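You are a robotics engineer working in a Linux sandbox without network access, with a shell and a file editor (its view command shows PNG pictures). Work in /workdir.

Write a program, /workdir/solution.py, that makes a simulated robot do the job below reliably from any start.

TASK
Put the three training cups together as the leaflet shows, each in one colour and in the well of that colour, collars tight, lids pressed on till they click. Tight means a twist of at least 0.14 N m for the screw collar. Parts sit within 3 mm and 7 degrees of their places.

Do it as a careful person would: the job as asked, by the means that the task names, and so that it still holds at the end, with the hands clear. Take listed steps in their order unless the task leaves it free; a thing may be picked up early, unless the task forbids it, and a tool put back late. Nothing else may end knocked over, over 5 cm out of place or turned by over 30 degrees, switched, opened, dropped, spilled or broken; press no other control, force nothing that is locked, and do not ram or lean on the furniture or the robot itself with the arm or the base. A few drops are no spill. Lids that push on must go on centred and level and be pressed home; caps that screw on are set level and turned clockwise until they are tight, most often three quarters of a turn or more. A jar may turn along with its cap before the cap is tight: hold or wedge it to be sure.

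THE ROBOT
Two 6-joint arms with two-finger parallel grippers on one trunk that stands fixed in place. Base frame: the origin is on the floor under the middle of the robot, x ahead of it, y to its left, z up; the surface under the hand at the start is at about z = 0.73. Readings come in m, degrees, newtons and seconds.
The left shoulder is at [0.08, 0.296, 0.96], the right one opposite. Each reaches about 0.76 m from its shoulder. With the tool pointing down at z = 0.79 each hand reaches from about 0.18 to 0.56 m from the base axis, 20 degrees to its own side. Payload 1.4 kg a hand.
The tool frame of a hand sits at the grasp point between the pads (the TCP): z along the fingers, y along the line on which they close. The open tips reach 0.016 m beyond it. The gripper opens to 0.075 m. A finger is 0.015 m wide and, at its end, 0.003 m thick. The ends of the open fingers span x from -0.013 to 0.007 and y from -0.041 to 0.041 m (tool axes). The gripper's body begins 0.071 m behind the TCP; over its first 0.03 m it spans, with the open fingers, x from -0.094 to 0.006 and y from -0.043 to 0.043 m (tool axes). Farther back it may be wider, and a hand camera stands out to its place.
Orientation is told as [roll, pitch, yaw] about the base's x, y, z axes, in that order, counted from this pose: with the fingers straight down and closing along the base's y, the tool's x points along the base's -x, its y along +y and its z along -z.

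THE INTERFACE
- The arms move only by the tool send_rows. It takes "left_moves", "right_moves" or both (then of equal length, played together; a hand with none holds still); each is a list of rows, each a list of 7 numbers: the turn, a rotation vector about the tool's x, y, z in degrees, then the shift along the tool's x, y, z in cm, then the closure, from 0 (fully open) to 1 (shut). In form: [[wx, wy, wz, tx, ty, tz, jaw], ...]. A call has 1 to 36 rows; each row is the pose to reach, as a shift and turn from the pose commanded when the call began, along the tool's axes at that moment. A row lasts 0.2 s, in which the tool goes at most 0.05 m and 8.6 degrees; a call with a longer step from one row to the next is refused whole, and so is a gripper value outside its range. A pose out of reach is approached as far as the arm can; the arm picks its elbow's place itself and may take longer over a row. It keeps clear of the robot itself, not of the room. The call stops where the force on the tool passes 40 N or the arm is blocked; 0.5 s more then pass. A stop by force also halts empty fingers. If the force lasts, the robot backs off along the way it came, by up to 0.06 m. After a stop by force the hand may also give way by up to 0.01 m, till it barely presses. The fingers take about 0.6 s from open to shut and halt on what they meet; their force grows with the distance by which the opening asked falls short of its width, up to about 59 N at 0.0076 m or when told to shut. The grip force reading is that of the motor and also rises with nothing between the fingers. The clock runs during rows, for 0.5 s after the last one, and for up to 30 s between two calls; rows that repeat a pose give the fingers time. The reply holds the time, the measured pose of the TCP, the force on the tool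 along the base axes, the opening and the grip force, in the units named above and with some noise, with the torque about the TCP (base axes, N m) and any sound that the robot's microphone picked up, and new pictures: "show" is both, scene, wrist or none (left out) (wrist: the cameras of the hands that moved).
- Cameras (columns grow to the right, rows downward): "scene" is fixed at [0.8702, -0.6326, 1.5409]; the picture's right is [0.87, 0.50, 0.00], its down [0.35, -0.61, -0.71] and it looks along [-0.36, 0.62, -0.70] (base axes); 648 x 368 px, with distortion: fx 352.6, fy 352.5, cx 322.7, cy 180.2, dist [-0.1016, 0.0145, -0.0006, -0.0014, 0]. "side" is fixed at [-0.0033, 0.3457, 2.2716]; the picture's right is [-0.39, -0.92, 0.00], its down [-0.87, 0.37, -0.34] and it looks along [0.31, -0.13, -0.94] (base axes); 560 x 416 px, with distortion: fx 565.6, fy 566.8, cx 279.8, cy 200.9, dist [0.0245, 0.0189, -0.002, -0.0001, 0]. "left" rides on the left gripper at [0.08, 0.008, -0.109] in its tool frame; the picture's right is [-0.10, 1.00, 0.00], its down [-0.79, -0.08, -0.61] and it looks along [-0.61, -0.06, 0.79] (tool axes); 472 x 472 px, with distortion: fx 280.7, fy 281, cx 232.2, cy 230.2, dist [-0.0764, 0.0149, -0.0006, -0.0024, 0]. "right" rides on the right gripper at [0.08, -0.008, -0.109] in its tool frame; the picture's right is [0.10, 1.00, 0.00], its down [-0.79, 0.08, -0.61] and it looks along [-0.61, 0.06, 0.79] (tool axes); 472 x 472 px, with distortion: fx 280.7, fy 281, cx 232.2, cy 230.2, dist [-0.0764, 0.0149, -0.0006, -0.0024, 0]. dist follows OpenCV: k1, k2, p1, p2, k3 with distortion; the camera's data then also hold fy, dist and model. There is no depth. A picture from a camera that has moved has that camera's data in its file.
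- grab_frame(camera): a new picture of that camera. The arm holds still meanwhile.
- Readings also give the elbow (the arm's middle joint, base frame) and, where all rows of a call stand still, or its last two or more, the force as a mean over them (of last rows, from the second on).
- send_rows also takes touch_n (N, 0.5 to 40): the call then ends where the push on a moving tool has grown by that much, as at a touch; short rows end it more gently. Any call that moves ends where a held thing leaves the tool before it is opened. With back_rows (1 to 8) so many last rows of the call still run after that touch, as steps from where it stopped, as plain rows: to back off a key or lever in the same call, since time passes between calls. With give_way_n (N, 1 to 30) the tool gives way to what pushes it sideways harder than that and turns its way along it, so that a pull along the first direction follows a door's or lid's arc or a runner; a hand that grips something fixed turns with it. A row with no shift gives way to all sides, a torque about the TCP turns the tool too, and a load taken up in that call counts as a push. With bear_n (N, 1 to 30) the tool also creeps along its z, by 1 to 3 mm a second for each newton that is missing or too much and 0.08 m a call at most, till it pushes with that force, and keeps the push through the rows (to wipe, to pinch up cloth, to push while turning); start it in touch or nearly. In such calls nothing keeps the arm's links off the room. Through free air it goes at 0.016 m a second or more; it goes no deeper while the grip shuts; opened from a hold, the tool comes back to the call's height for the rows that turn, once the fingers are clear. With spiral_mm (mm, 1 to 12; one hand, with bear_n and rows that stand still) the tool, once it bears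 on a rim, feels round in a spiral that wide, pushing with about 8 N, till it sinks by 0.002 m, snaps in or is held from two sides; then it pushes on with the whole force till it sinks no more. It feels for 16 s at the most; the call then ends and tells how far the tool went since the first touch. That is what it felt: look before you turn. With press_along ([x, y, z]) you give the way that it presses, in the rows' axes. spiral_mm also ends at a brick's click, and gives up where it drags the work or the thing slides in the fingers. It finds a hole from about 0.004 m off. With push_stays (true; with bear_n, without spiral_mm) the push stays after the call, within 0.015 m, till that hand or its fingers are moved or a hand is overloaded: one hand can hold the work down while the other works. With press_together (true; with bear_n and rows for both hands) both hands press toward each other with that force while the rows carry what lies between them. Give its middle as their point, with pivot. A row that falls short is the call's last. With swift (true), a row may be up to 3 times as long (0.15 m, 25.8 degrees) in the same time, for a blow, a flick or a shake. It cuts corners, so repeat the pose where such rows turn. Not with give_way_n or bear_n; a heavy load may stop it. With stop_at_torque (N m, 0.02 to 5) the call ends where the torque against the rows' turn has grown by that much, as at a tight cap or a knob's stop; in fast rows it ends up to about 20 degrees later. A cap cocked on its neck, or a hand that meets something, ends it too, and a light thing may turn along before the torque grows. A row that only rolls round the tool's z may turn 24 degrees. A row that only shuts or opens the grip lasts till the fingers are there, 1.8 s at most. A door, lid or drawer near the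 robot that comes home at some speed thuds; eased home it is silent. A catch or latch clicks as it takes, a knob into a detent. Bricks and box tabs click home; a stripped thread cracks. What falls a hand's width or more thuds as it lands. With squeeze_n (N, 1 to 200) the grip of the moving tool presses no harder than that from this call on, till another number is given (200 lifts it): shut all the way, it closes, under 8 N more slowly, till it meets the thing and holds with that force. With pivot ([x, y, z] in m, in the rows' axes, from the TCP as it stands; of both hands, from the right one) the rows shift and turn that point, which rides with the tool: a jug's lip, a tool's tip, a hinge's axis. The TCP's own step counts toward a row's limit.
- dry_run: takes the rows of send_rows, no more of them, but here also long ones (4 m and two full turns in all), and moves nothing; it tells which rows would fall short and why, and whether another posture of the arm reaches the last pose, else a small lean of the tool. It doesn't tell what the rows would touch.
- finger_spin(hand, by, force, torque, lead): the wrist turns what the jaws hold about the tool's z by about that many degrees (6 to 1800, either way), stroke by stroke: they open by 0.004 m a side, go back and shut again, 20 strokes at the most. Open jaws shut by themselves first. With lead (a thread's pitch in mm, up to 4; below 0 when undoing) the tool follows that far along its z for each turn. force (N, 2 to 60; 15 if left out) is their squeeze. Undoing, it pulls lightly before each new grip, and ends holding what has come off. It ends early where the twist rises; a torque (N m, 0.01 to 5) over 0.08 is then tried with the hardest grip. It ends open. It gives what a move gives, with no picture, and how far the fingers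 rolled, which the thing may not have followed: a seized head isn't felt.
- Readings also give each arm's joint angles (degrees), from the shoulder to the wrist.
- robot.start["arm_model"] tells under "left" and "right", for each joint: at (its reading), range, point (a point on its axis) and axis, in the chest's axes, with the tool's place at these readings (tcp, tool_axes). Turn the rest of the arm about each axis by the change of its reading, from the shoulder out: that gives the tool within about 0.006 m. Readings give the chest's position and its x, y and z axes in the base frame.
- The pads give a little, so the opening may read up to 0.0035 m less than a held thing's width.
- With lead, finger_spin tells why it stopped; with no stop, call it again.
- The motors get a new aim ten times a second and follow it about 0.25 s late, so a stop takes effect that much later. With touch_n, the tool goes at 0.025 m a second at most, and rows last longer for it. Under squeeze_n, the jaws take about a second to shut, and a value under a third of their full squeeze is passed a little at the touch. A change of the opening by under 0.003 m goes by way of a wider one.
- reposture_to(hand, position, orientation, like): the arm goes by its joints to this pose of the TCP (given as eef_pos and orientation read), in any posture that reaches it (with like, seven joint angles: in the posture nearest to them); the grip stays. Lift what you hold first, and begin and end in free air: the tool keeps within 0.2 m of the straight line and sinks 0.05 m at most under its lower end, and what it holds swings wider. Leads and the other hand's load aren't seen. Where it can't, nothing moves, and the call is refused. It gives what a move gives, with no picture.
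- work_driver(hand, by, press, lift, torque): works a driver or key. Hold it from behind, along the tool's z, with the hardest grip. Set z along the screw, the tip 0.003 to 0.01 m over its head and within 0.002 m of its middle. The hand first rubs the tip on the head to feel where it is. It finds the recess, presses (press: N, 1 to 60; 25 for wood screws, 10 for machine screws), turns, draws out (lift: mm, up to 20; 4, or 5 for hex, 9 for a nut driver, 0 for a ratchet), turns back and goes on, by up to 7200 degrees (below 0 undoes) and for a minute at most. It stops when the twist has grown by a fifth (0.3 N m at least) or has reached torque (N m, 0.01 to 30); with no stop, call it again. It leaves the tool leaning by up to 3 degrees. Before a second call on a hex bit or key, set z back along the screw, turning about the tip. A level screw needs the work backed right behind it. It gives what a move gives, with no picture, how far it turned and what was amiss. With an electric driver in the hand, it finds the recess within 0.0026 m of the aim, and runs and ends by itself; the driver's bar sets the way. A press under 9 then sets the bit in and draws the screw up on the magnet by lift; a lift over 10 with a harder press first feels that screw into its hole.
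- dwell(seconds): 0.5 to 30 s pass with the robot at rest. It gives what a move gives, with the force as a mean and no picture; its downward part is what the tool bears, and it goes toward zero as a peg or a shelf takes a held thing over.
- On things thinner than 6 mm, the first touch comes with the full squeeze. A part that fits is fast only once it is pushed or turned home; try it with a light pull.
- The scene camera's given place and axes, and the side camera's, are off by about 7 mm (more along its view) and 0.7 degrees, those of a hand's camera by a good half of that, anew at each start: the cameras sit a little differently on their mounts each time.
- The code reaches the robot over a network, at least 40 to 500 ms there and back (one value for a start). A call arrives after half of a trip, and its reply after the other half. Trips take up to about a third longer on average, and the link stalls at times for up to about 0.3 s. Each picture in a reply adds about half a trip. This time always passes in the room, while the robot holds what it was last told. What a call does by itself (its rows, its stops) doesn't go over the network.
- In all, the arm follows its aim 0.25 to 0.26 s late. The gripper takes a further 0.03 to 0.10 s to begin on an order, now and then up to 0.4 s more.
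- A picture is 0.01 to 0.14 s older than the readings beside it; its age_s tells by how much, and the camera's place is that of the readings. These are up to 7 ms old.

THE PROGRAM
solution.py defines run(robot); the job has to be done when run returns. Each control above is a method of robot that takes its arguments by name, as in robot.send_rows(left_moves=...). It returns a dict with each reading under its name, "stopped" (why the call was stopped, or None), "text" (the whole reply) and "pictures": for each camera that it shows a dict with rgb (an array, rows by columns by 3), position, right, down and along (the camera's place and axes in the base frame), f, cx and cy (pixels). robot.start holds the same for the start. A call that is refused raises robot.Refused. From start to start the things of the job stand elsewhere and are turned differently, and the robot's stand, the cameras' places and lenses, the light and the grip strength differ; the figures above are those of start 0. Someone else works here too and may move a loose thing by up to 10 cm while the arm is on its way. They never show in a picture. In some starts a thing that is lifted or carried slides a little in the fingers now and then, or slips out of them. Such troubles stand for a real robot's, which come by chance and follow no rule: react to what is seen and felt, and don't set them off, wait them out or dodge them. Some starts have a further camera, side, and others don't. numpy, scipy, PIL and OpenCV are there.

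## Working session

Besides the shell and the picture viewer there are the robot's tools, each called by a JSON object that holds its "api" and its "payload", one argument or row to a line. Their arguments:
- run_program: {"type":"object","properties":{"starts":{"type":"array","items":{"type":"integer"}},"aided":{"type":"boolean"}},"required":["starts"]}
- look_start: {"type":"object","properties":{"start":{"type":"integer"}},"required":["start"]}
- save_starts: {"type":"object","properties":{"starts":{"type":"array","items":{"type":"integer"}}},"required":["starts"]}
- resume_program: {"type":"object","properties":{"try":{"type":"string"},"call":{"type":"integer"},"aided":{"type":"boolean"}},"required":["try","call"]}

Start 0 reads:
time_s: 0.0
left_eef_pos: [0.3197, 0.232, 1.013]
left_orientation: [-0.3, -0.4, -0.1]
left_contact_force: [-0.2, 0.4, -0.2]
left_wrist_torque: [0.01, 0.02, 0.02]
left_gripper_width: 0.0749
left_grip_force: 0.0
left_joint angles: [12.5, 8.5, 0.0, 87.8, 83.2, 89.8, 12.5]
left_elbow: [0.1175, 0.2878, 1.2235]
right_eef_pos: [0.2985, -0.4017, 0.9621]
right_orientation: [-0.4, 0.4, -0.2]
right_contact_force: [-0.5, -0.5, -0.5]
right_wrist_torque: [0.02, -0.01, -0.01]
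right_gripper_width: 0.0749
right_grip_force: 0.1
right_joint angles: [-19.5, 6.5, 0.0, 101.8, 71.9, 90.5, -19.4]
right_elbow: [0.1088, -0.3147, 1.2217]
chest position: [0.0, 0.0, 0.9599]
chest axes: [[1.0, -0.0004, 0.0], [0.0004, 1.0, 0.0], [0.0, 0.0, 1.0]]
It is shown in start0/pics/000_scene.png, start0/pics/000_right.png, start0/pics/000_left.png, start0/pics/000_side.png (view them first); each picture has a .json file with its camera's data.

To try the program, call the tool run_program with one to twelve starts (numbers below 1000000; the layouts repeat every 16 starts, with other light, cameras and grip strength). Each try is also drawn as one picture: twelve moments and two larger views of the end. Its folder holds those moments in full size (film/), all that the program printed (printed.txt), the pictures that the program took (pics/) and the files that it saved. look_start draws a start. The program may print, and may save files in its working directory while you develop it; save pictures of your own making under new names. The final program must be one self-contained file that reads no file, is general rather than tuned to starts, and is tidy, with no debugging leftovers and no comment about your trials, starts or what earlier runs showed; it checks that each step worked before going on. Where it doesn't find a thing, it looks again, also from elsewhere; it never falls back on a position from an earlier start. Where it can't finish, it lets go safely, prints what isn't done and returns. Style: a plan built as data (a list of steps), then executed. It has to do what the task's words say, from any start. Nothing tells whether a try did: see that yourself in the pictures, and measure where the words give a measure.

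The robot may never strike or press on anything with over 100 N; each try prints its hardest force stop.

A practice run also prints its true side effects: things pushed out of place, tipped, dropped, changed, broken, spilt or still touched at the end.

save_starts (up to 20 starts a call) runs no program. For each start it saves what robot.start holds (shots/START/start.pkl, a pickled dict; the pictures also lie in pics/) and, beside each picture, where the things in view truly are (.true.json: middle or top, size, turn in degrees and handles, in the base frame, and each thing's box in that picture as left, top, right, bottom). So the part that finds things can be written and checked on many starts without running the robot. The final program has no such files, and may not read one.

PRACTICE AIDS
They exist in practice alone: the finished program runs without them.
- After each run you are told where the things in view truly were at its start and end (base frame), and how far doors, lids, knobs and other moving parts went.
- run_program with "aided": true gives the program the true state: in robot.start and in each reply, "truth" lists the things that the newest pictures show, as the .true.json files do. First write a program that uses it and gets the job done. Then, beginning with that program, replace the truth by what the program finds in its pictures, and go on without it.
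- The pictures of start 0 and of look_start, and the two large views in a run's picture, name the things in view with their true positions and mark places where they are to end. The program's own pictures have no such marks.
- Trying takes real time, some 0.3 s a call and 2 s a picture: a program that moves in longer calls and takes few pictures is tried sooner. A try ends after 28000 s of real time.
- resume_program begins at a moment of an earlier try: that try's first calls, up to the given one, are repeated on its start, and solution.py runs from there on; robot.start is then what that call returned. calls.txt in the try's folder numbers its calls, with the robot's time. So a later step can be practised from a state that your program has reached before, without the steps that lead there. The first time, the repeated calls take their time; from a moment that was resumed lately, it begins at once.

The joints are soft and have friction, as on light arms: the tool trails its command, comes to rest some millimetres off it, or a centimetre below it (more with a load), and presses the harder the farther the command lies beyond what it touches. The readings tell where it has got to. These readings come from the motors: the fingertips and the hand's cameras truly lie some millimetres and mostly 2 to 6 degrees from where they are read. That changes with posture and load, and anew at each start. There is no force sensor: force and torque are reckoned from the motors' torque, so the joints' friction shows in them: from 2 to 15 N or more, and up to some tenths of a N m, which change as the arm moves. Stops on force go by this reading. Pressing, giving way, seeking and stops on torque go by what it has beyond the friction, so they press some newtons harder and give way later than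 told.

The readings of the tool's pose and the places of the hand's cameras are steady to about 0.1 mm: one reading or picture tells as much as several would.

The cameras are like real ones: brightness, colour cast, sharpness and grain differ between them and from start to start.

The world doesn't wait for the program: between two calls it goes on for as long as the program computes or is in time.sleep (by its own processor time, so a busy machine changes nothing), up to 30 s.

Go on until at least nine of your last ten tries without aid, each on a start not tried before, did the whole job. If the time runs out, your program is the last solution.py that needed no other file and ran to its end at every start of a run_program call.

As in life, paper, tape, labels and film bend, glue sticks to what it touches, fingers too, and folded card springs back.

```bash
cd /workdir; ls -laR . | head -50; nproc; free -g; python3 -V; pip list 2>/dev/null | head -50
```

```text
.:
total 16
drwxr-xr-x  4 agent agent 4096 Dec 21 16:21 .
drwxr-xr-x 22 root  root  4096 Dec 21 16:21 ..
drwxr-xr-x  2 agent agent 4096 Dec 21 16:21 pics
drwxr-xr-x  3 agent agent 4096 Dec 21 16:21 start0

./pics:
total 8
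drwxr-xr-x 2 agent agent 4096 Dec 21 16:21 .
drwxr-xr-x 4 agent agent 4096 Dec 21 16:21 ..

./start0:
total 12
drwxr-xr-x 3 agent agent 4096 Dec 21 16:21 .
drwxr-xr-x 4 agent agent 4096 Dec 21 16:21 ..
drwxr-xr-x 2 agent agent 4096 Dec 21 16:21 pics

./start0/pics:
total 1300
drwxr-xr-x 2 agent agent   4096 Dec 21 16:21 .
drwxr-xr-x 3 agent agent   4096 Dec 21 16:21 ..
-rw-r--r-- 1 agent agent    279 Jan  1  1970 000_left.json
-rw-r--r-- 1 agent agent 299863 Jan  1  1970 000_left.png
-rw-r--r-- 1 agent agent    279 Jan  1  1970 000_right.json
-rw-r--r-- 1 agent agent 279911 Jan  1  1970 000_right.png
-rw-r--r-- 1 agent agent    278 Jan  1  1970 000_scene.json
-rw-r--r-- 1 agent agent 357382 Jan  1  1970 000_scene.png
-rw-r--r-- 1 agent agent    277 Jan  1  1970 000_side.json
-rw-r--r-- 1 agent agent 357212 Jan  1  1970 000_side.png
2
               total        used        free      shared  buff/cache   available
Mem:               3           0           3           0           0           3
Swap:              0           0           0
Python 3.13.15
```

View /workdir/start0/pics/000_scene.png

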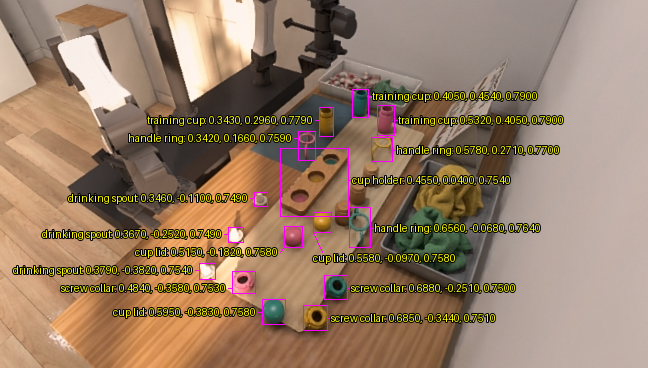

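View /workdir/start0/pics/000_right.png

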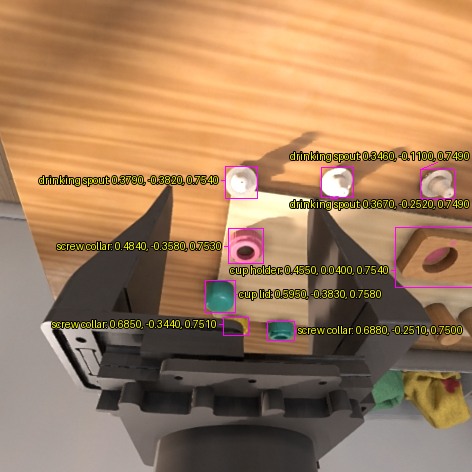

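View /workdir/start0/pics/000_left.png

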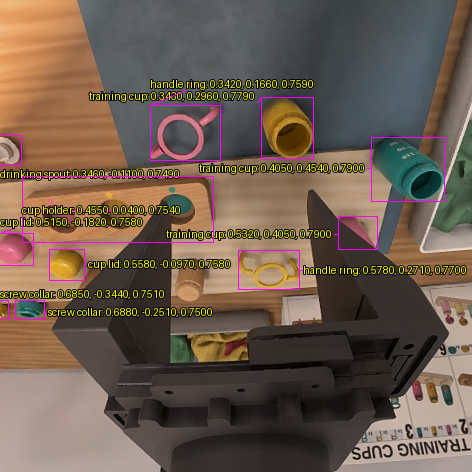

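View /workdir/start0/pics/000_side.png

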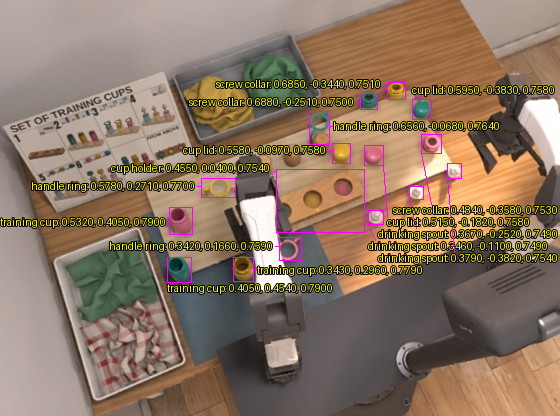

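{"api": "save_starts", "payload": {
  "starts": [0,1,2,3,4,5,6,7,8,9,10,11,12,13,14,15]
}}

```text
shots/0: start.pkl, pics/000_scene.true.json, pics/000_right.true.json, pics/000_left.true.json, pics/000_side.true.json
shots/1: start.pkl, pics/000_scene.true.json, pics/000_right.true.json, pics/000_left.true.json, pics/000_side.true.json
shots/2: start.pkl, pics/000_scene.true.json, pics/000_right.true.json, pics/000_left.true.json, pics/000_side.true.json
shots/3: start.pkl, pics/000_scene.true.json, pics/000_right.true.json, pics/000_left.true.json, pics/000_side.true.json
shots/4: start.pkl, pics/000_scene.true.json, pics/000_right.true.json, pics/000_left.true.json, pics/000_side.true.json
shots/5: start.pkl, pics/000_scene.true.json, pics/000_right.true.json, pics/000_left.true.json, pics/000_side.true.json
shots/6: start.pkl, pics/000_scene.true.json, pics/000_right.true.json, pics/000_left.true.json, pics/000_side.true.json
shots/7: start.pkl, pics/000_scene.true.json, pics/000_right.true.json, pics/000_left.true.json, pics/000_side.true.json
shots/8: start.pkl, pics/000_scene.true.json, pics/000_right.true.json, pics/000_left.true.json, pics/000_side.true.json
shots/9: start.pkl, pics/000_scene.true.json, pics/000_right.true.json, pics/000_left.true.json, pics/000_side.true.json
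shots/10: start.pkl, pics/000_scene.true.json, pics/000_right.true.json, pics/000_left.true.json, pics/000_side.true.json
shots/11: start.pkl, pics/000_scene.true.json, pics/000_right.true.json, pics/000_left.true.json, pics/000_side.true.json
shots/12: start.pkl, pics/000_scene.true.json, pics/000_right.true.json, pics/000_left.true.json, pics/000_side.true.json
shots/13: start.pkl, pics/000_scene.true.json, pics/000_right.true.json, pics/000_left.true.json, pics/000_side.true.json
shots/14: start.pkl, pics/000_scene.true.json, pics/000_right.true.json, pics/000_left.true.json, pics/000_side.true.json
shots/15: start.pkl, pics/000_scene.true.json, pics/000_right.true.json, pics/000_left.true.json, pics/000_side.true.json
```

```bash
cd /workdir; ls shots/0 shots/0/pics; cat shots/0/pics/000_scene.true.json; echo; python3 -c "
import pickle
d=pickle.load(open('shots/0/start.pkl','rb'))
for k,v in d.items():
    if k=='pictures':
        for c,p in v.items(): print(c,{a:(b if a!='rgb' else b.shape) for a,b in p.items()})
    else: print(k, v)
"
```

```text
shots/0:
pics
start.pkl

shots/0/pics:
000_left.json
000_left.png
000_left.true.json
000_right.json
000_right.png
000_right.true.json
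000_scene.json
000_scene.png
000_scene.true.json
000_side.json
000_side.png
000_side.true.json
{"time_s": 0.0, "things": [{"name": "training cup", "centre": [0.405, 0.454, 0.79], "size": [0.052, 0.052, 0.098], "yaw": -77.0, "tilt": 0, "foot_top_z": [0.741, 0.839], "box": [352, 89, 368, 117]}, {"name": "handle ring", "centre": [0.656, -0.068, 0.764], "size": [0.057, 0.112, 0.059], "yaw": -144.0, "tilt": 7, "foot_top_z": [0.728, 0.8], "box": [349, 207, 370, 247]}, {"name": "drinking spout", "centre": [0.367, -0.252, 0.749], "size": [0.042, 0.042, 0.038], "yaw": 122.0, "tilt": 0, "foot_top_z": [0.73, 0.768], "box": [228, 227, 243, 242]}, {"name": "training cup", "centre": [0.343, 0.296, 0.779], "size": [0.052, 0.052, 0.098], "yaw": 71.0, "tilt": 0, "foot_top_z": [0.73, 0.828], "box": [319, 107, 333, 136]}, {"name": "handle ring", "centre": [0.578, 0.271, 0.77], "size": [0.057, 0.112, 0.059], "yaw": -17.0, "tilt": 0, "foot_top_z": [0.74, 0.799], "box": [371, 137, 392, 161]}, {"name": "drinking spout", "centre": [0.346, -0.11, 0.749], "size": [0.042, 0.042, 0.038], "yaw": -109.0, "tilt": 0, "foot_top_z": [0.73, 0.768], "box": [254, 192, 267, 206]}, {"name": "training cup", "centre": [0.532, 0.405, 0.79], "size": [0.052, 0.052, 0.098], "yaw": 134.0, "tilt": 0, "foot_top_z": [0.741, 0.839], "box": [377, 105, 394, 135]}, {"name": "handle ring", "centre": [0.342, 0.166, 0.759], "size": [0.057, 0.112, 0.059], "yaw": -153.0, "tilt": 0, "foot_top_z": [0.729, 0.788], "box": [298, 131, 315, 160]}, {"name": "drinking spout", "centre": [0.379, -0.382, 0.754], "size": [0.042, 0.042, 0.038], "yaw": -5.0, "tilt": 25, "foot_top_z": [0.726, 0.782], "box": [199, 263, 215, 279]}, {"name": "screw collar", "centre": [0.688, -0.251, 0.75], "size": [0.053, 0.053, 0.025], "yaw": -44.0, "tilt": 18,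 "foot_top_z": [0.727, 0.773], "box": [324, 275, 347, 299]}, {"name": "cup lid", "centre": [0.595, -0.383, 0.758], "size": [0.05, 0.05, 0.035], "yaw": 44.0, "tilt": 0, "foot_top_z": [0.741, 0.776], "box": [262, 299, 285, 324]}, {"name": "screw collar", "centre": [0.685, -0.344, 0.751], "size": [0.053, 0.053, 0.025], "yaw": -126.0, "tilt": 20, "foot_top_z": [0.726, 0.775], "box": [303, 305, 327, 330]}, {"name": "cup lid", "centre": [0.558, -0.097, 0.758], "size": [0.05, 0.05, 0.035], "yaw": 89.0, "tilt": 0, "foot_top_z": [0.741, 0.776], "box": [313, 212, 331, 232]}, {"name": "screw collar", "centre": [0.484, -0.358, 0.753], "size": [0.053, 0.053, 0.025], "yaw": 65.0, "tilt": 0, "foot_top_z": [0.741, 0.766], "box": [232, 271, 255, 293]}, {"name": "cup lid", "centre": [0.515, -0.182, 0.758], "size": [0.05, 0.05, 0.035], "yaw": -132.0, "tilt": 0, "foot_top_z": [0.741, 0.776], "box": [284, 226, 302, 247]}, {"name": "cup holder", "centre": [0.455, 0.04, 0.754], "size": [0.29, 0.084, 0.027], "yaw": -90.0, "tilt": 0, "foot_top_z": [0.741, 0.768], "box": [280, 148, 348, 216]}]}
stopped None
text time_s: 0.0
left_eef_pos: [0.3197, 0.232, 1.013]
left_orientation: [-0.3, -0.4, -0.1]
left_contact_force: [-0.2, 0.4, -0.2]
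left_wrist_torque: [0.01, 0.02, 0.02]
left_gripper_width: 0.0749
left_grip_force: 0.0
left_joint angles: [12.5, 8.5, 0.0, 87.8, 83.2, 89.8, 12.5]
left_elbow: [0.1175, 0.2878, 1.2235]
right_eef_pos: [0.2985, -0.4017, 0.9621]
right_orientation: [-0.4, 0.4, -0.2]
right_contact_force: [-0.5, -0.5, -0.5]
right_wrist_torque: [0.02, -0.01, -0.01]
right_gripper_width: 0.0749
right_grip_force: 0.1
right_joint angles: [-19.5, 6.5, 0.0, 101.8, 71.9, 90.5, -19.4]
right_elbow: [0.1088, -0.3147, 1.2217]
chest position: [0.0, 0.0, 0.9599]
chest axes: [[1.0, -0.0004, 0.0], [0.0004, 1.0, 0.0], [0.0, 0.0, 1.0]]
time_s 0.0
left_eef_pos [0.3197, 0.232, 1.013]
left_orientation [-0.3, -0.4, -0.1]
left_contact_force [-0.2, 0.4, -0.2]
left_wrist_torque [0.01, 0.02, 0.02]
left_gripper_width 0.0749
left_grip_force 0.0
left_joint angles [12.5, 8.5, 0.0, 87.8, 83.2, 89.8, 12.5]
left_elbow [0.1175, 0.2878, 1.2235]
right_eef_pos [0.2985, -0.4017, 0.9621]
right_orientation [-0.4, 0.4, -0.2]
right_contact_force [-0.5, -0.5, -0.5]
right_wrist_torque [0.02, -0.01, -0.01]
right_gripper_width 0.0749
right_grip_force 0.1
right_joint angles [-19.5, 6.5, 0.0, 101.8, 71.9, 90.5, -19.4]
right_elbow [0.1088, -0.3147, 1.2217]
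chest position [0.0, 0.0, 0.9599]
chest axes [[1.0, -0.0004, 0.0], [0.0004, 1.0, 0.0], [0.0, 0.0, 1.0]]
scene {'position': array([ 0.8702, -0.6326,  1.5409]), 'right': array([0.8657, 0.5005, 0.    ]), 'down': array([ 0.3501, -0.6056, -0.7146]), 'along': array([-0.3577,  0.6187, -0.6995]), 'f': 352.6, 'cx': 322.7, 'cy': 180.2, 'fy': 352.5, 'dist': array([-0.1016,  0.0145, -0.0006, -0.0014,  0.    ]), 'model': 'radial', 'age_s': 0.064, 'rgb': (368, 648, 3)}
right {'position': array([ 0.2187, -0.4087,  1.0726]), 'right': array([-0.0961,  0.9954, -0.0063]), 'down': array([0.7914, 0.0803, 0.606 ]), 'along': array([ 0.6037,  0.0534, -0.7954]), 'f': 280.7, 'cx': 232.2, 'cy': 230.2, 'fy': 281.0, 'dist': array([-0.0764,  0.0149, -0.0006, -0.0024,  0.    ]), 'model': 'radial', 'age_s': 0.035, 'rgb': (472, 472, 3)}
left {'position': array([0.2387, 0.2406, 1.1233]), 'right': array([ 0.0979,  0.9952, -0.0036]), 'down': array([ 0.783 , -0.0747,  0.6176]), 'along': array([ 0.6143, -0.0633, -0.7865]), 'f': 280.7, 'cx': 232.2, 'cy': 230.2, 'fy': 281.0, 'dist': array([-0.0764,  0.0149, -0.0006, -0.0024,  0.    ]), 'model': 'radial', 'age_s': 0.043, 'rgb': (472, 472, 3)}
side {'position': array([-0.0033,  0.3457,  2.2716]), 'right': array([-0.3894, -0.9211,  0.    ]), 'down': array([-0.866 ,  0.3661, -0.3406]), 'along': array([ 0.3137, -0.1326, -0.9402]), 'f': 565.6, 'cx': 279.8, 'cy': 200.9, 'fy': 566.8, 'dist': array([ 0.0245,  0.0189, -0.002 , -0.0001,  0.    ]), 'model': 'radial', 'age_s': 0.077, 'rgb': (416, 560, 3)}
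arm_model {'left': {'at': [12.54, 8.51, 0.0, 87.83, 83.24, 89.81, 12.46], 'range': [[-148.0, 173.0], [-88.0, 118.0], [0.0, 0.0], [2.0, 175.0], [-88.0, 88.0], [2.0, 178.0], [-118.0, 118.0]], 'point': [[0.06, 0.3, -0.0409], [0.0795, 0.2956, 0.0], [0.0795, 0.2956, 0.0], [0.1176, 0.2872, 0.2611], [0.3618, 0.2329, 0.2937], [0.4009, 0.2242, 0.22], [0.3626, 0.2326, 0.1844]], 'axis': [[0.0, 0.0, -1.0], [0.2171, 0.9762, 0.0], [0.0, 0.0, 0.0], [0.2171, 0.9762, 0.0], [0.2171, 0.9762, 0.0], [0.9761, -0.217, 0.0074], [-0.0065, 0.0048, 1.0]], 'slides': [False, False, False, False, False, False, False], 'tcp': [0.3194, 0.232, 0.0531], 'tool_axes': [[-1.0, 0.0013, -0.0065], [0.0013, 1.0, -0.0048], [0.0065, -0.0048, -1.0]]}, 'right': {'at': [-19.5, 6.52, 0.0, 101.8, 71.9, 90.52, -19.36], 'range': [[-148.0, 173.0], [-88.0, 118.0], [0.0, 0.0], [2.0, 175.0], [-88.0, 88.0], [2.0, 178.0], [-118.0, 118.0]], 'point': [[0.06, -0.3, -0.0409], [0.0789, -0.3067, 0.0], [0.0789, -0.3067, 0.0], [0.1071, -0.3167, 0.2623], [0.3441, -0.4006, 0.2423], [0.3811, -0.4137, 0.1681], [0.3436, -0.4008, 0.133]], 'axis': [[0.0, 0.0, 1.0], [0.3338, 0.9426, 0.0], [0.0, 0.0, 0.0], [0.3338, 0.9426, 0.0], [0.3338, 0.9426, 0.0], [-0.9426, 0.3338, 0.0037], [-0.0065, -0.0073, -1.0]], 'slides': [False, False, False, False, False, False, False], 'tcp': [0.2988, -0.4016, 0.0023], 'tool_axes': [[-1.0, 0.0024, 0.0065], [0.0023, 1.0, -0.0073], [-0.0065, -0.0073, -1.0]]}}
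```

```bash
cd /workdir; mkdir -p v; cat > mont.py <<'E'
import sys,cv2,numpy as np
def mont(files,out,cols=2,scale=1.0,labels=None):
    ims=[cv2.imread(f) if isinstance(f,str) else f for f in files]
    ims=[cv2.resize(i,None,fx=scale,fy=scale,interpolation=cv2.INTER_CUBIC) if scale!=1 else i.copy() for i in ims]
    h=max(i.shape[0] for i in ims);w=max(i.shape[1] for i in ims)
    rows=(len(ims)+cols-1)//cols
    M=np.zeros((rows*h,cols*w,3),np.uint8)
    for k,i in enumerate(ims):
        if labels: cv2.putText(i,str(labels[k]),(4,16),0,0.55,(0,0,0),3);cv2.putText(i,str(labels[k]),(4,16),0,0.55,(0,255,255),1)
        M[k//cols*h:k//cols*h+i.shape[0],k%cols*w:k%cols*w+i.shape[1]]=i
    cv2.imwrite(out,M)
if __name__=='__main__':
    mont(sys.argv[4:],sys.argv[1],int(sys.argv[2]),float(sys.argv[3]),labels=[f.split('/')[-1][:-4] for f in sys.argv[4:]])
E
python3 -c "
from mont import *
mont([f'shots/{i}/pics/000_scene.png' for i in range(8)],'v/a.png',2,1.3,labels=range(8))
mont([f'shots/{i}/pics/000_scene.png' for i in range(8,16)],'v/b.png',2,1.3,labels=range(8,16))
im=cv2.imread('shots/0/pics/000_side.png')[60:220,0:200]
cv2.imwrite('v/c.png',cv2.resize(im,None,fx=6,fy=6,interpolation=cv2.INTER_CUBIC))
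"
```

```text
(no output)
```

View /workdir/v/a.png

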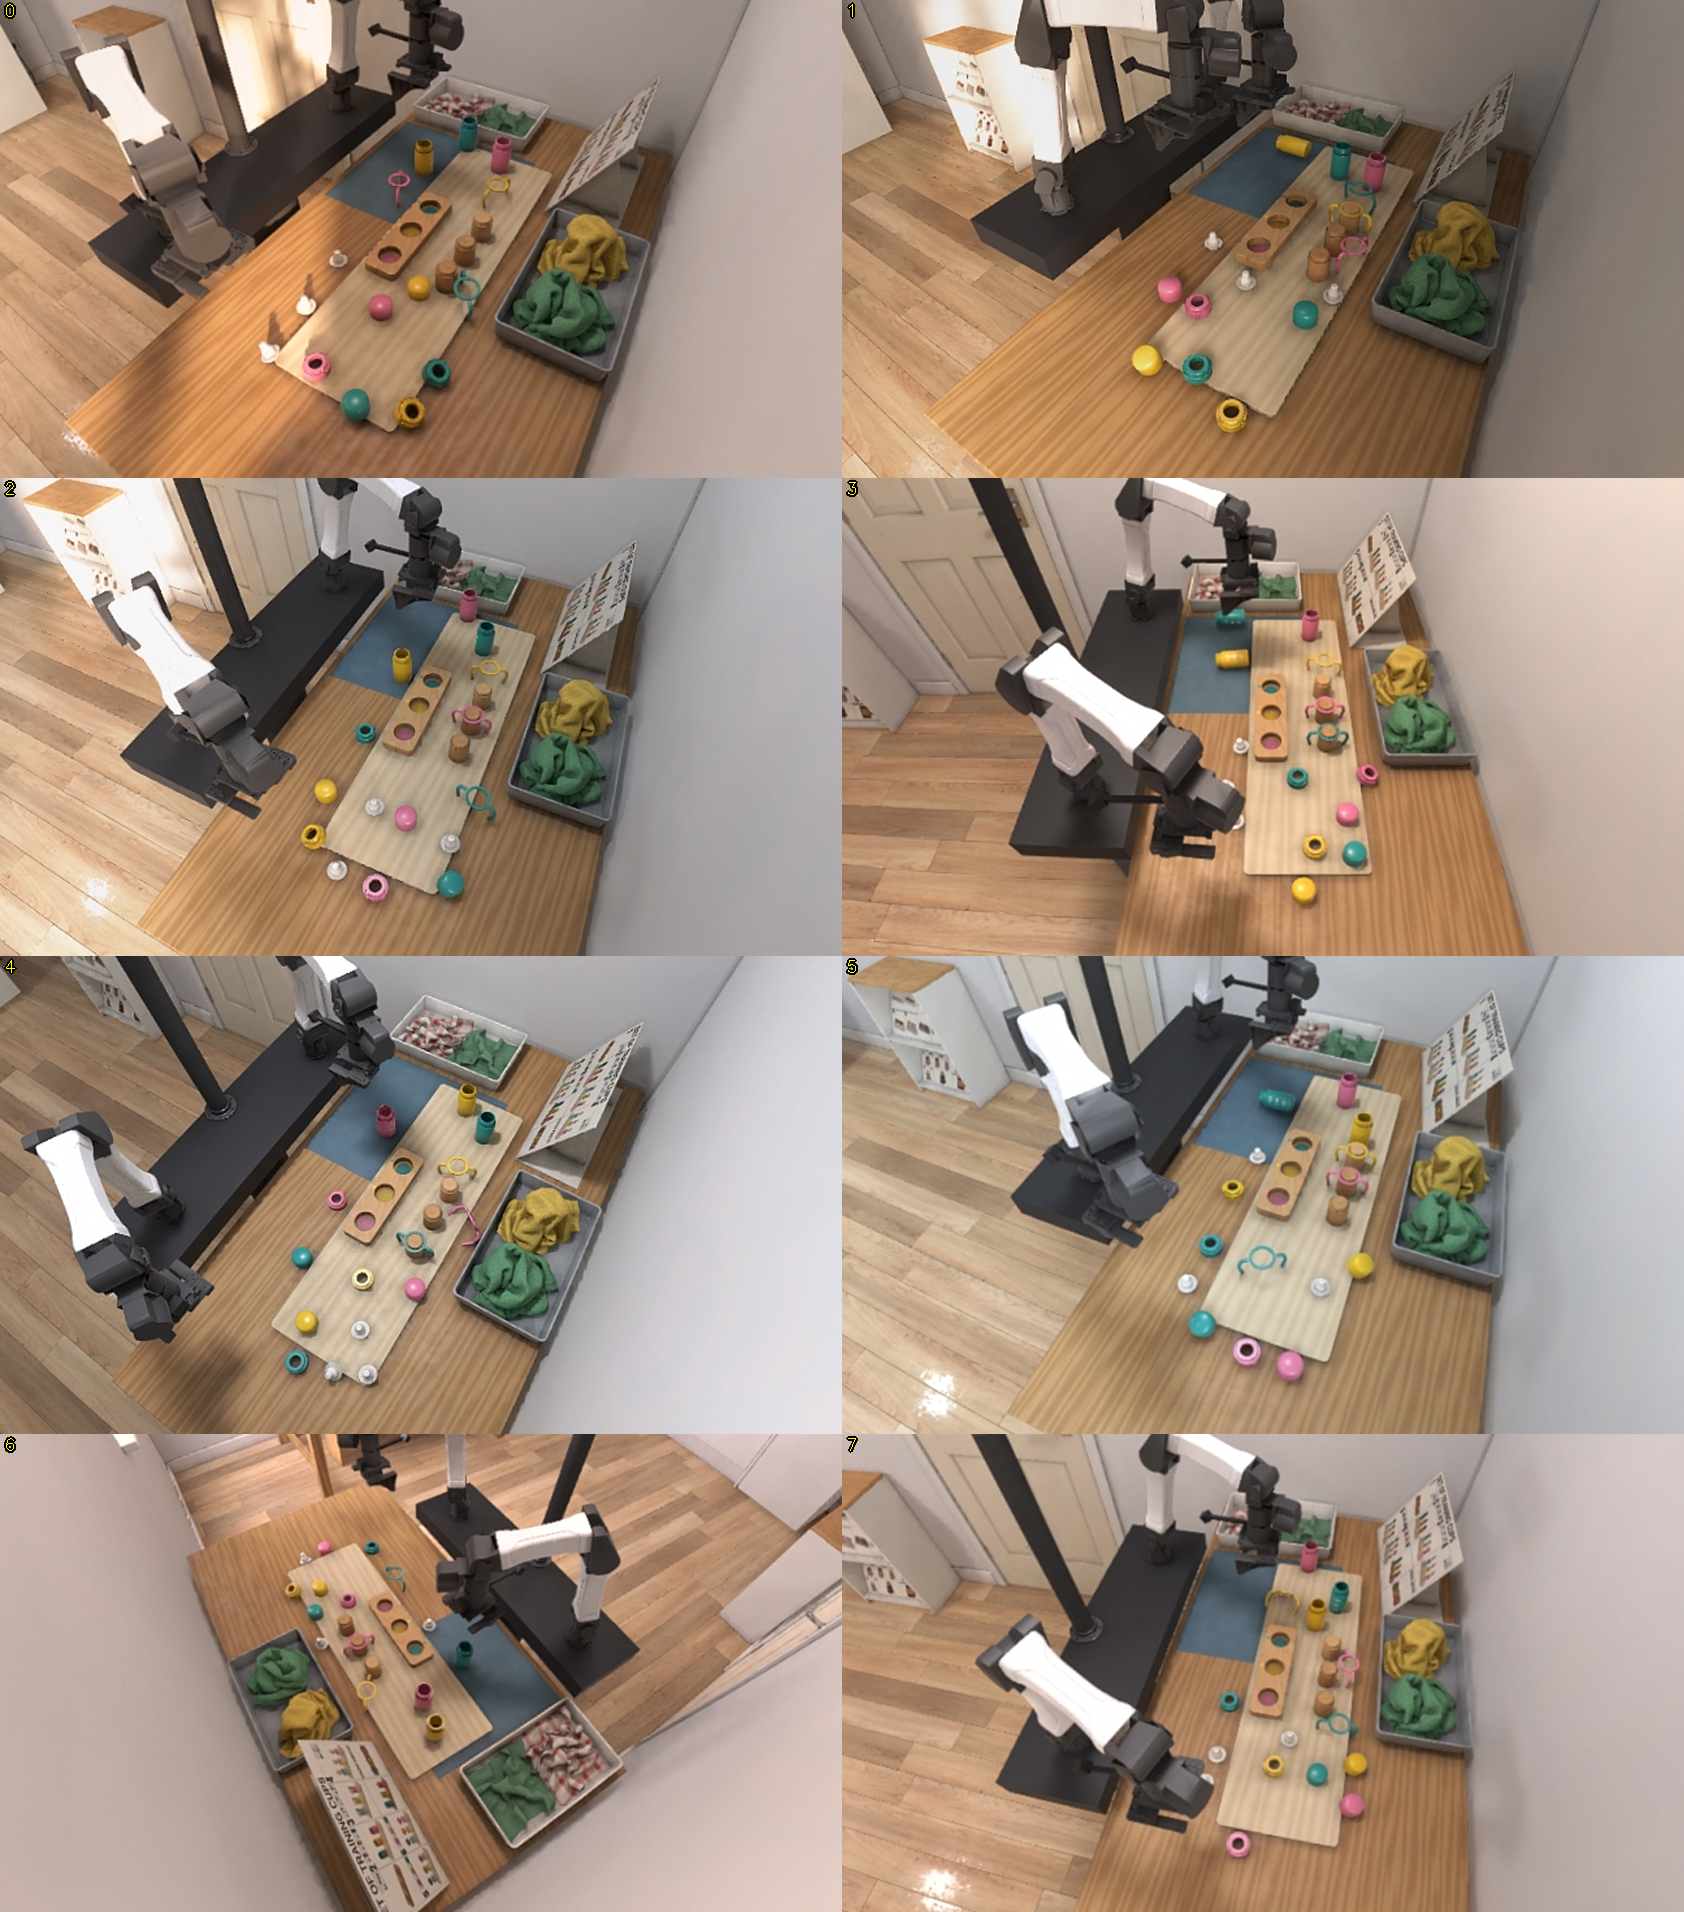

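View /workdir/v/b.png

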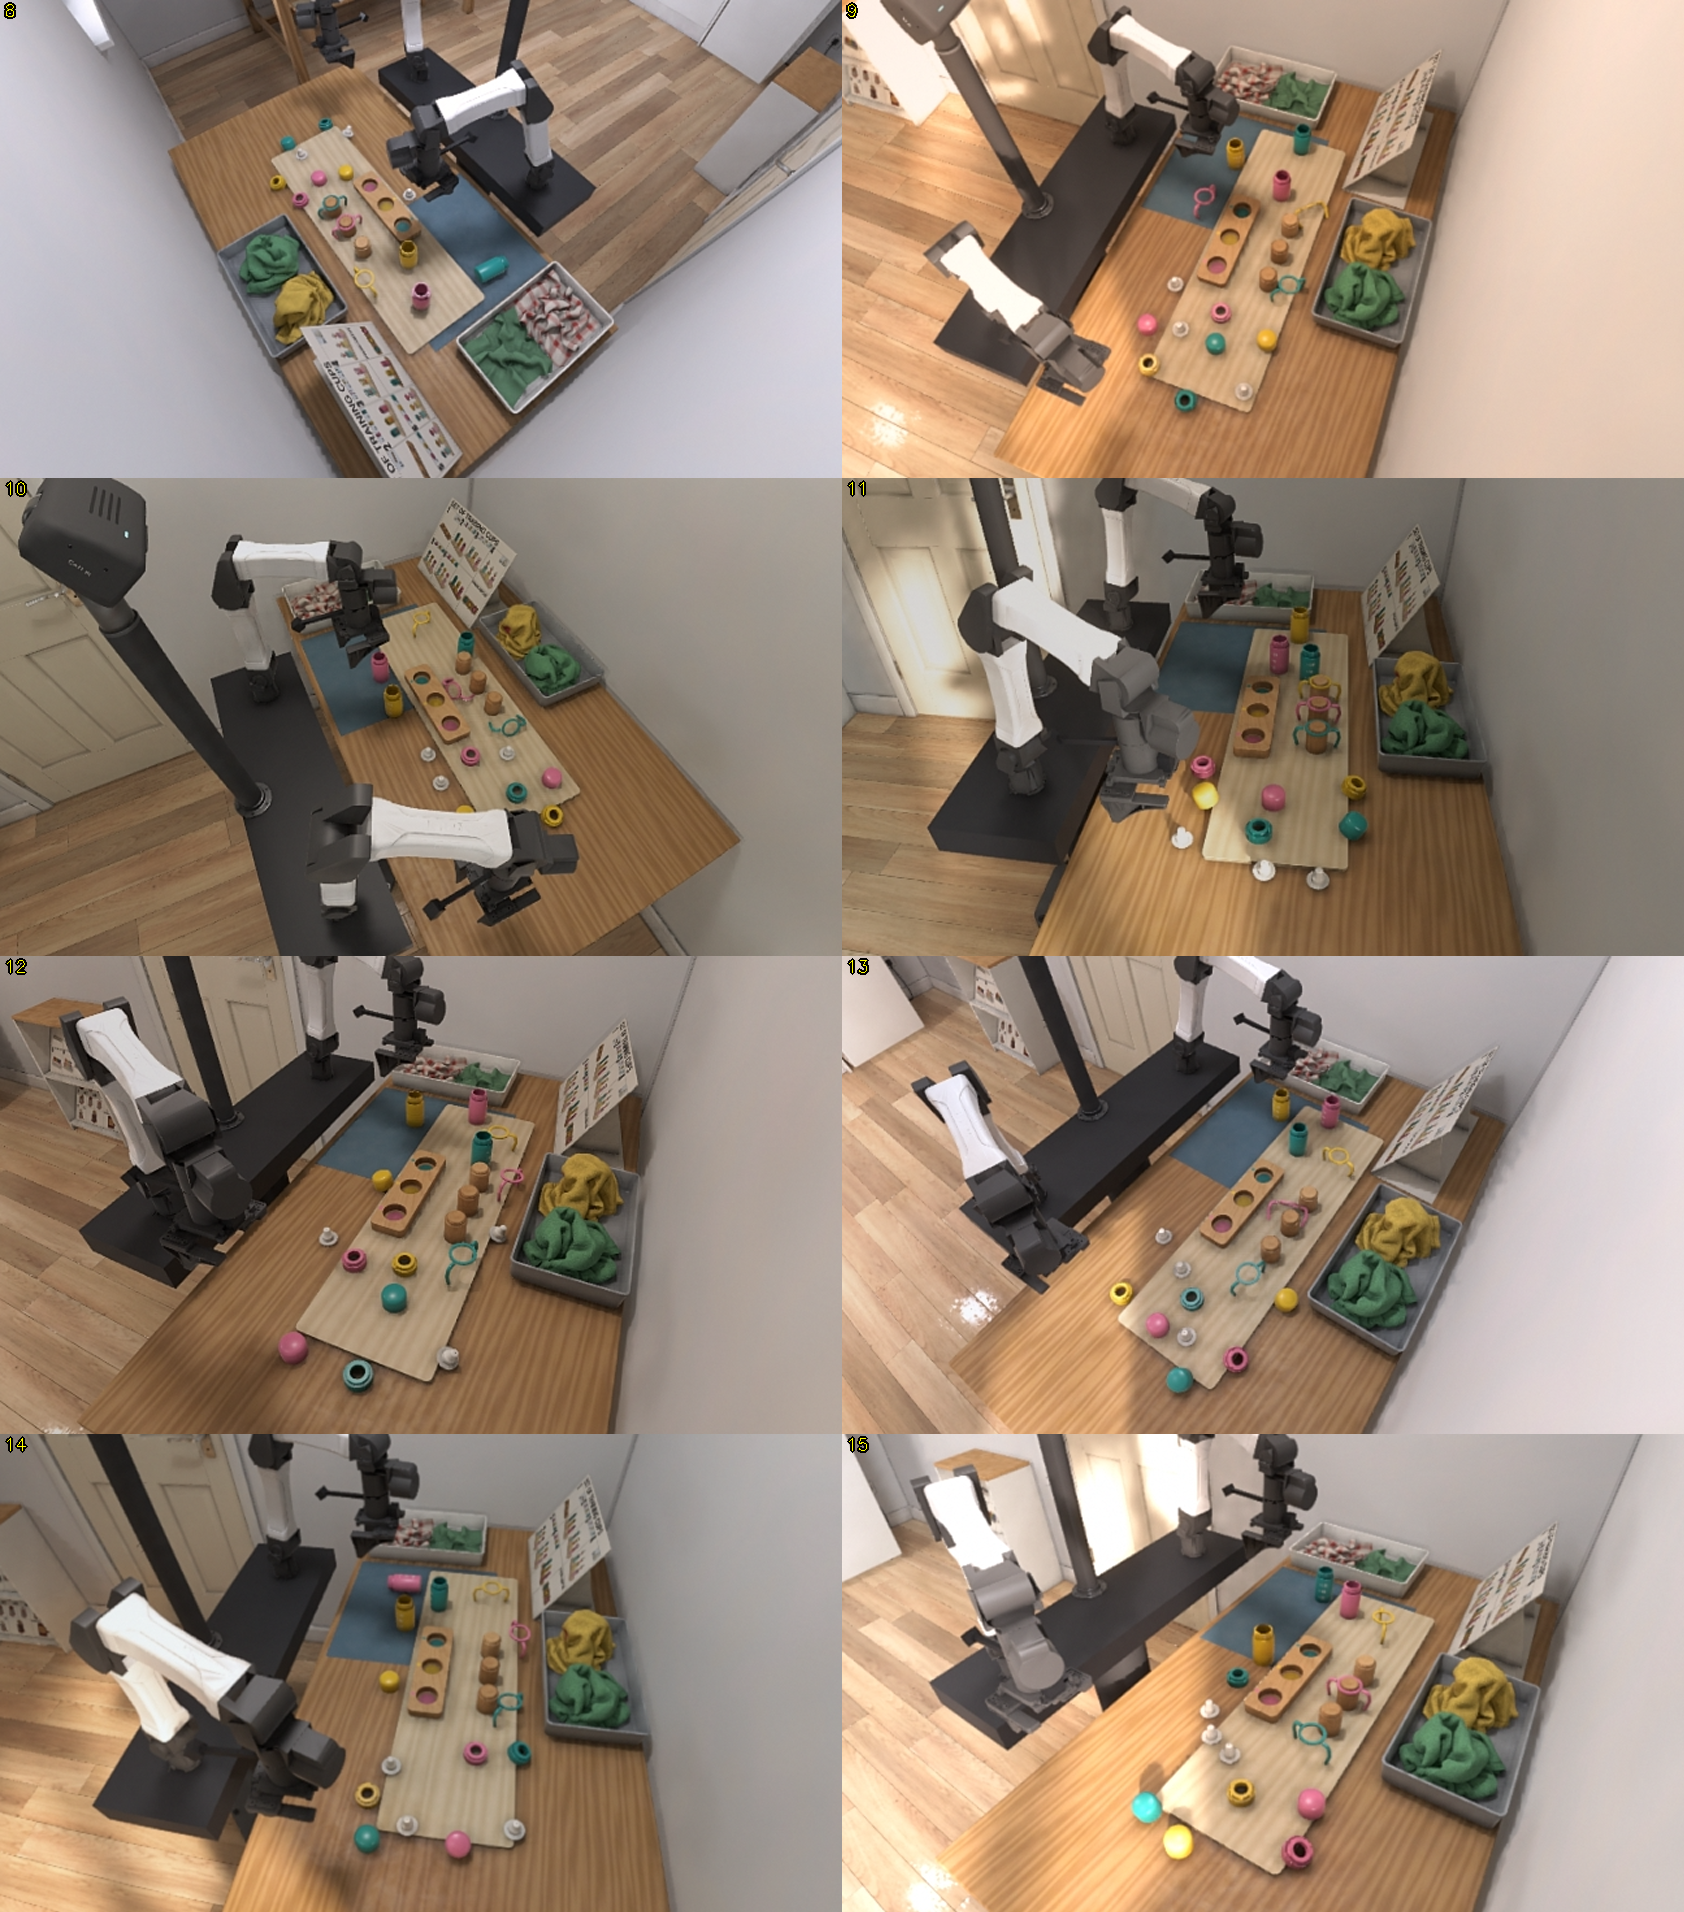

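View /workdir/v/c.png

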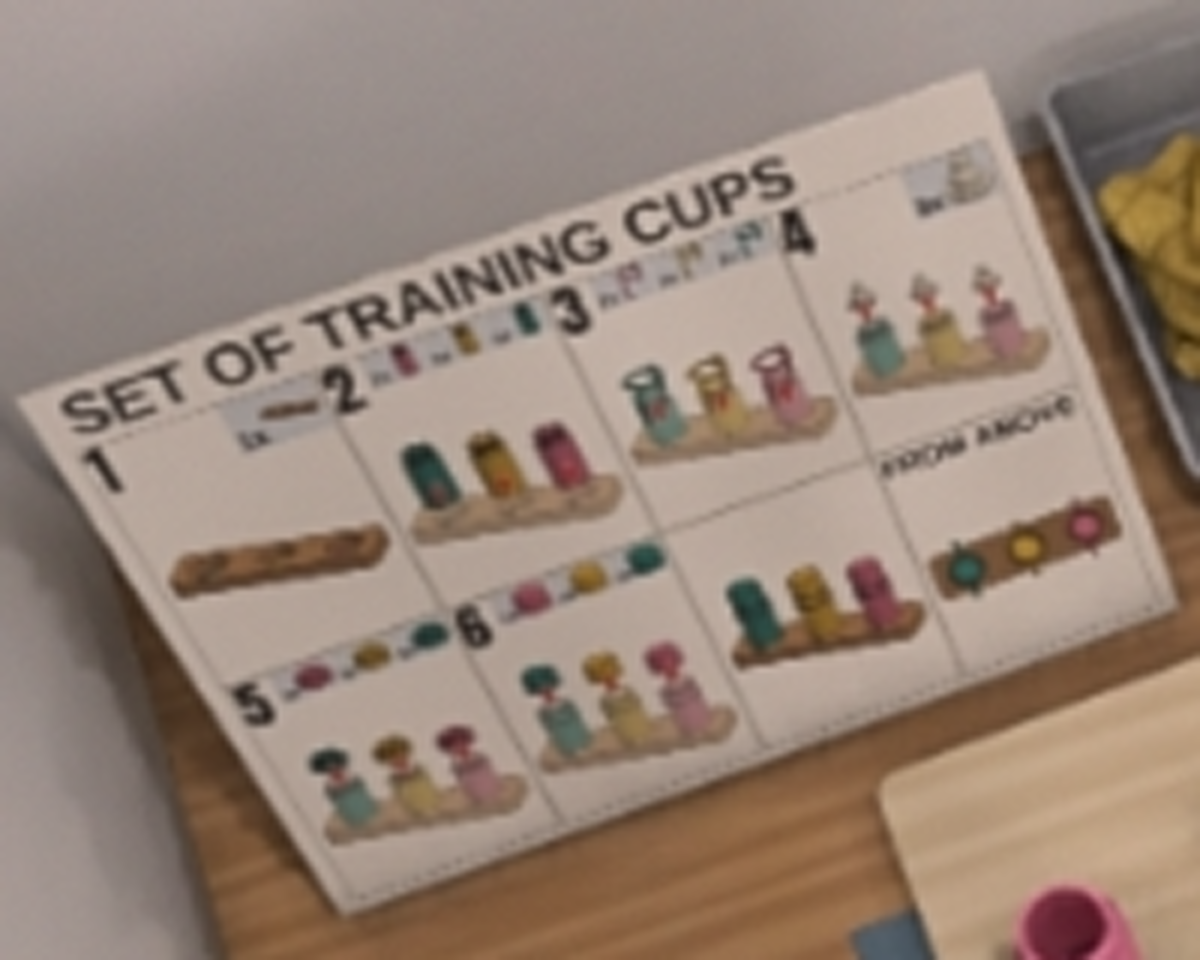

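```bash
cd /workdir; cat > tr.py <<'E'
import json,glob,pickle
def truth(s):
    T={}
    for f in glob.glob(f'shots/{s}/pics/*.true.json'):
        for t in json.load(open(f))['things']:
            T[(t['name'],tuple(t['centre']))]=t
    return sorted(T.values(),key=lambda t:t['name'])
if __name__=='__main__':
  for s in range(16):
    d=pickle.load(open(f'shots/{s}/start.pkl','rb'))
    print('==',s,d['left_eef_pos'],d['right_eef_pos'],d['chest position'],d['chest axes'][0],[c for c in ('scene','side') if c in d or c in d.get('pictures',{})], d['scene']['position'])
    l={}
    for t in truth(s):
        l.setdefault(t['name'],[]).append('(%.3f %.3f %.3f y%d t%d)'%(*t['centre'],t['yaw'],t['tilt']))
    for k,v in l.items(): print('  ',k[:14].ljust(14),*v)
E
python3 tr.py
```

```text
Traceback (most recent call last):
  File "/workdir/tr.py", line 11, in <module>
    print('==',s,d['left_eef_pos'],d['right_eef_pos'],d['chest position'],d['chest axes'][0],[c for c in ('scene','side') if c in d or c in d.get('pictures',{})], d['scene']['position'])
                                                                                                                                                                   ~^^^^^^^^^
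KeyError: 'scene'
```

{"api": "look_start", "payload": {
  "start": 3
}}

```text
time_s: 0.0
left_eef_pos: [0.3304, 0.2145, 0.9649]
left_orientation: [-0.1, 0.1, -0.2]
left_contact_force: [0.5, -0.3, -1.1]
left_wrist_torque: [-0.01, 0.02, 0.01]
left_gripper_width: 0.0752
left_grip_force: 0.0
left_joint angles: [15.2, 11.9, 0.0, 94.9, 73.4, 89.9, 15.0]
left_elbow: [0.1331, 0.2805, 1.2183]
right_eef_pos: [0.2742, -0.4464, 0.9647]
right_orientation: [-0.5, 0.4, -0.2]
right_contact_force: [-0.1, 1.4, 0.1]
right_wrist_torque: [0.0, 0.0, -0.01]
right_gripper_width: 0.0748
right_grip_force: 0.1
right_joint angles: [-29.2, 5.7, 0.0, 102.2, 72.3, 90.6, -29.0]
right_elbow: [0.1002, -0.3249, 1.2249]
chest position: [-0.0, 0.0, 0.96]
chest axes: [[1.0, -0.0004, 0.0], [0.0004, 1.0, 0.0], [0.0, 0.0, 1.0]]
pictures: runs/002_start3/pics/000_scene.png, runs/002_start3/pics/000_right.png, runs/002_start3/pics/000_left.png, runs/002_start3/pics/000_side.png
```

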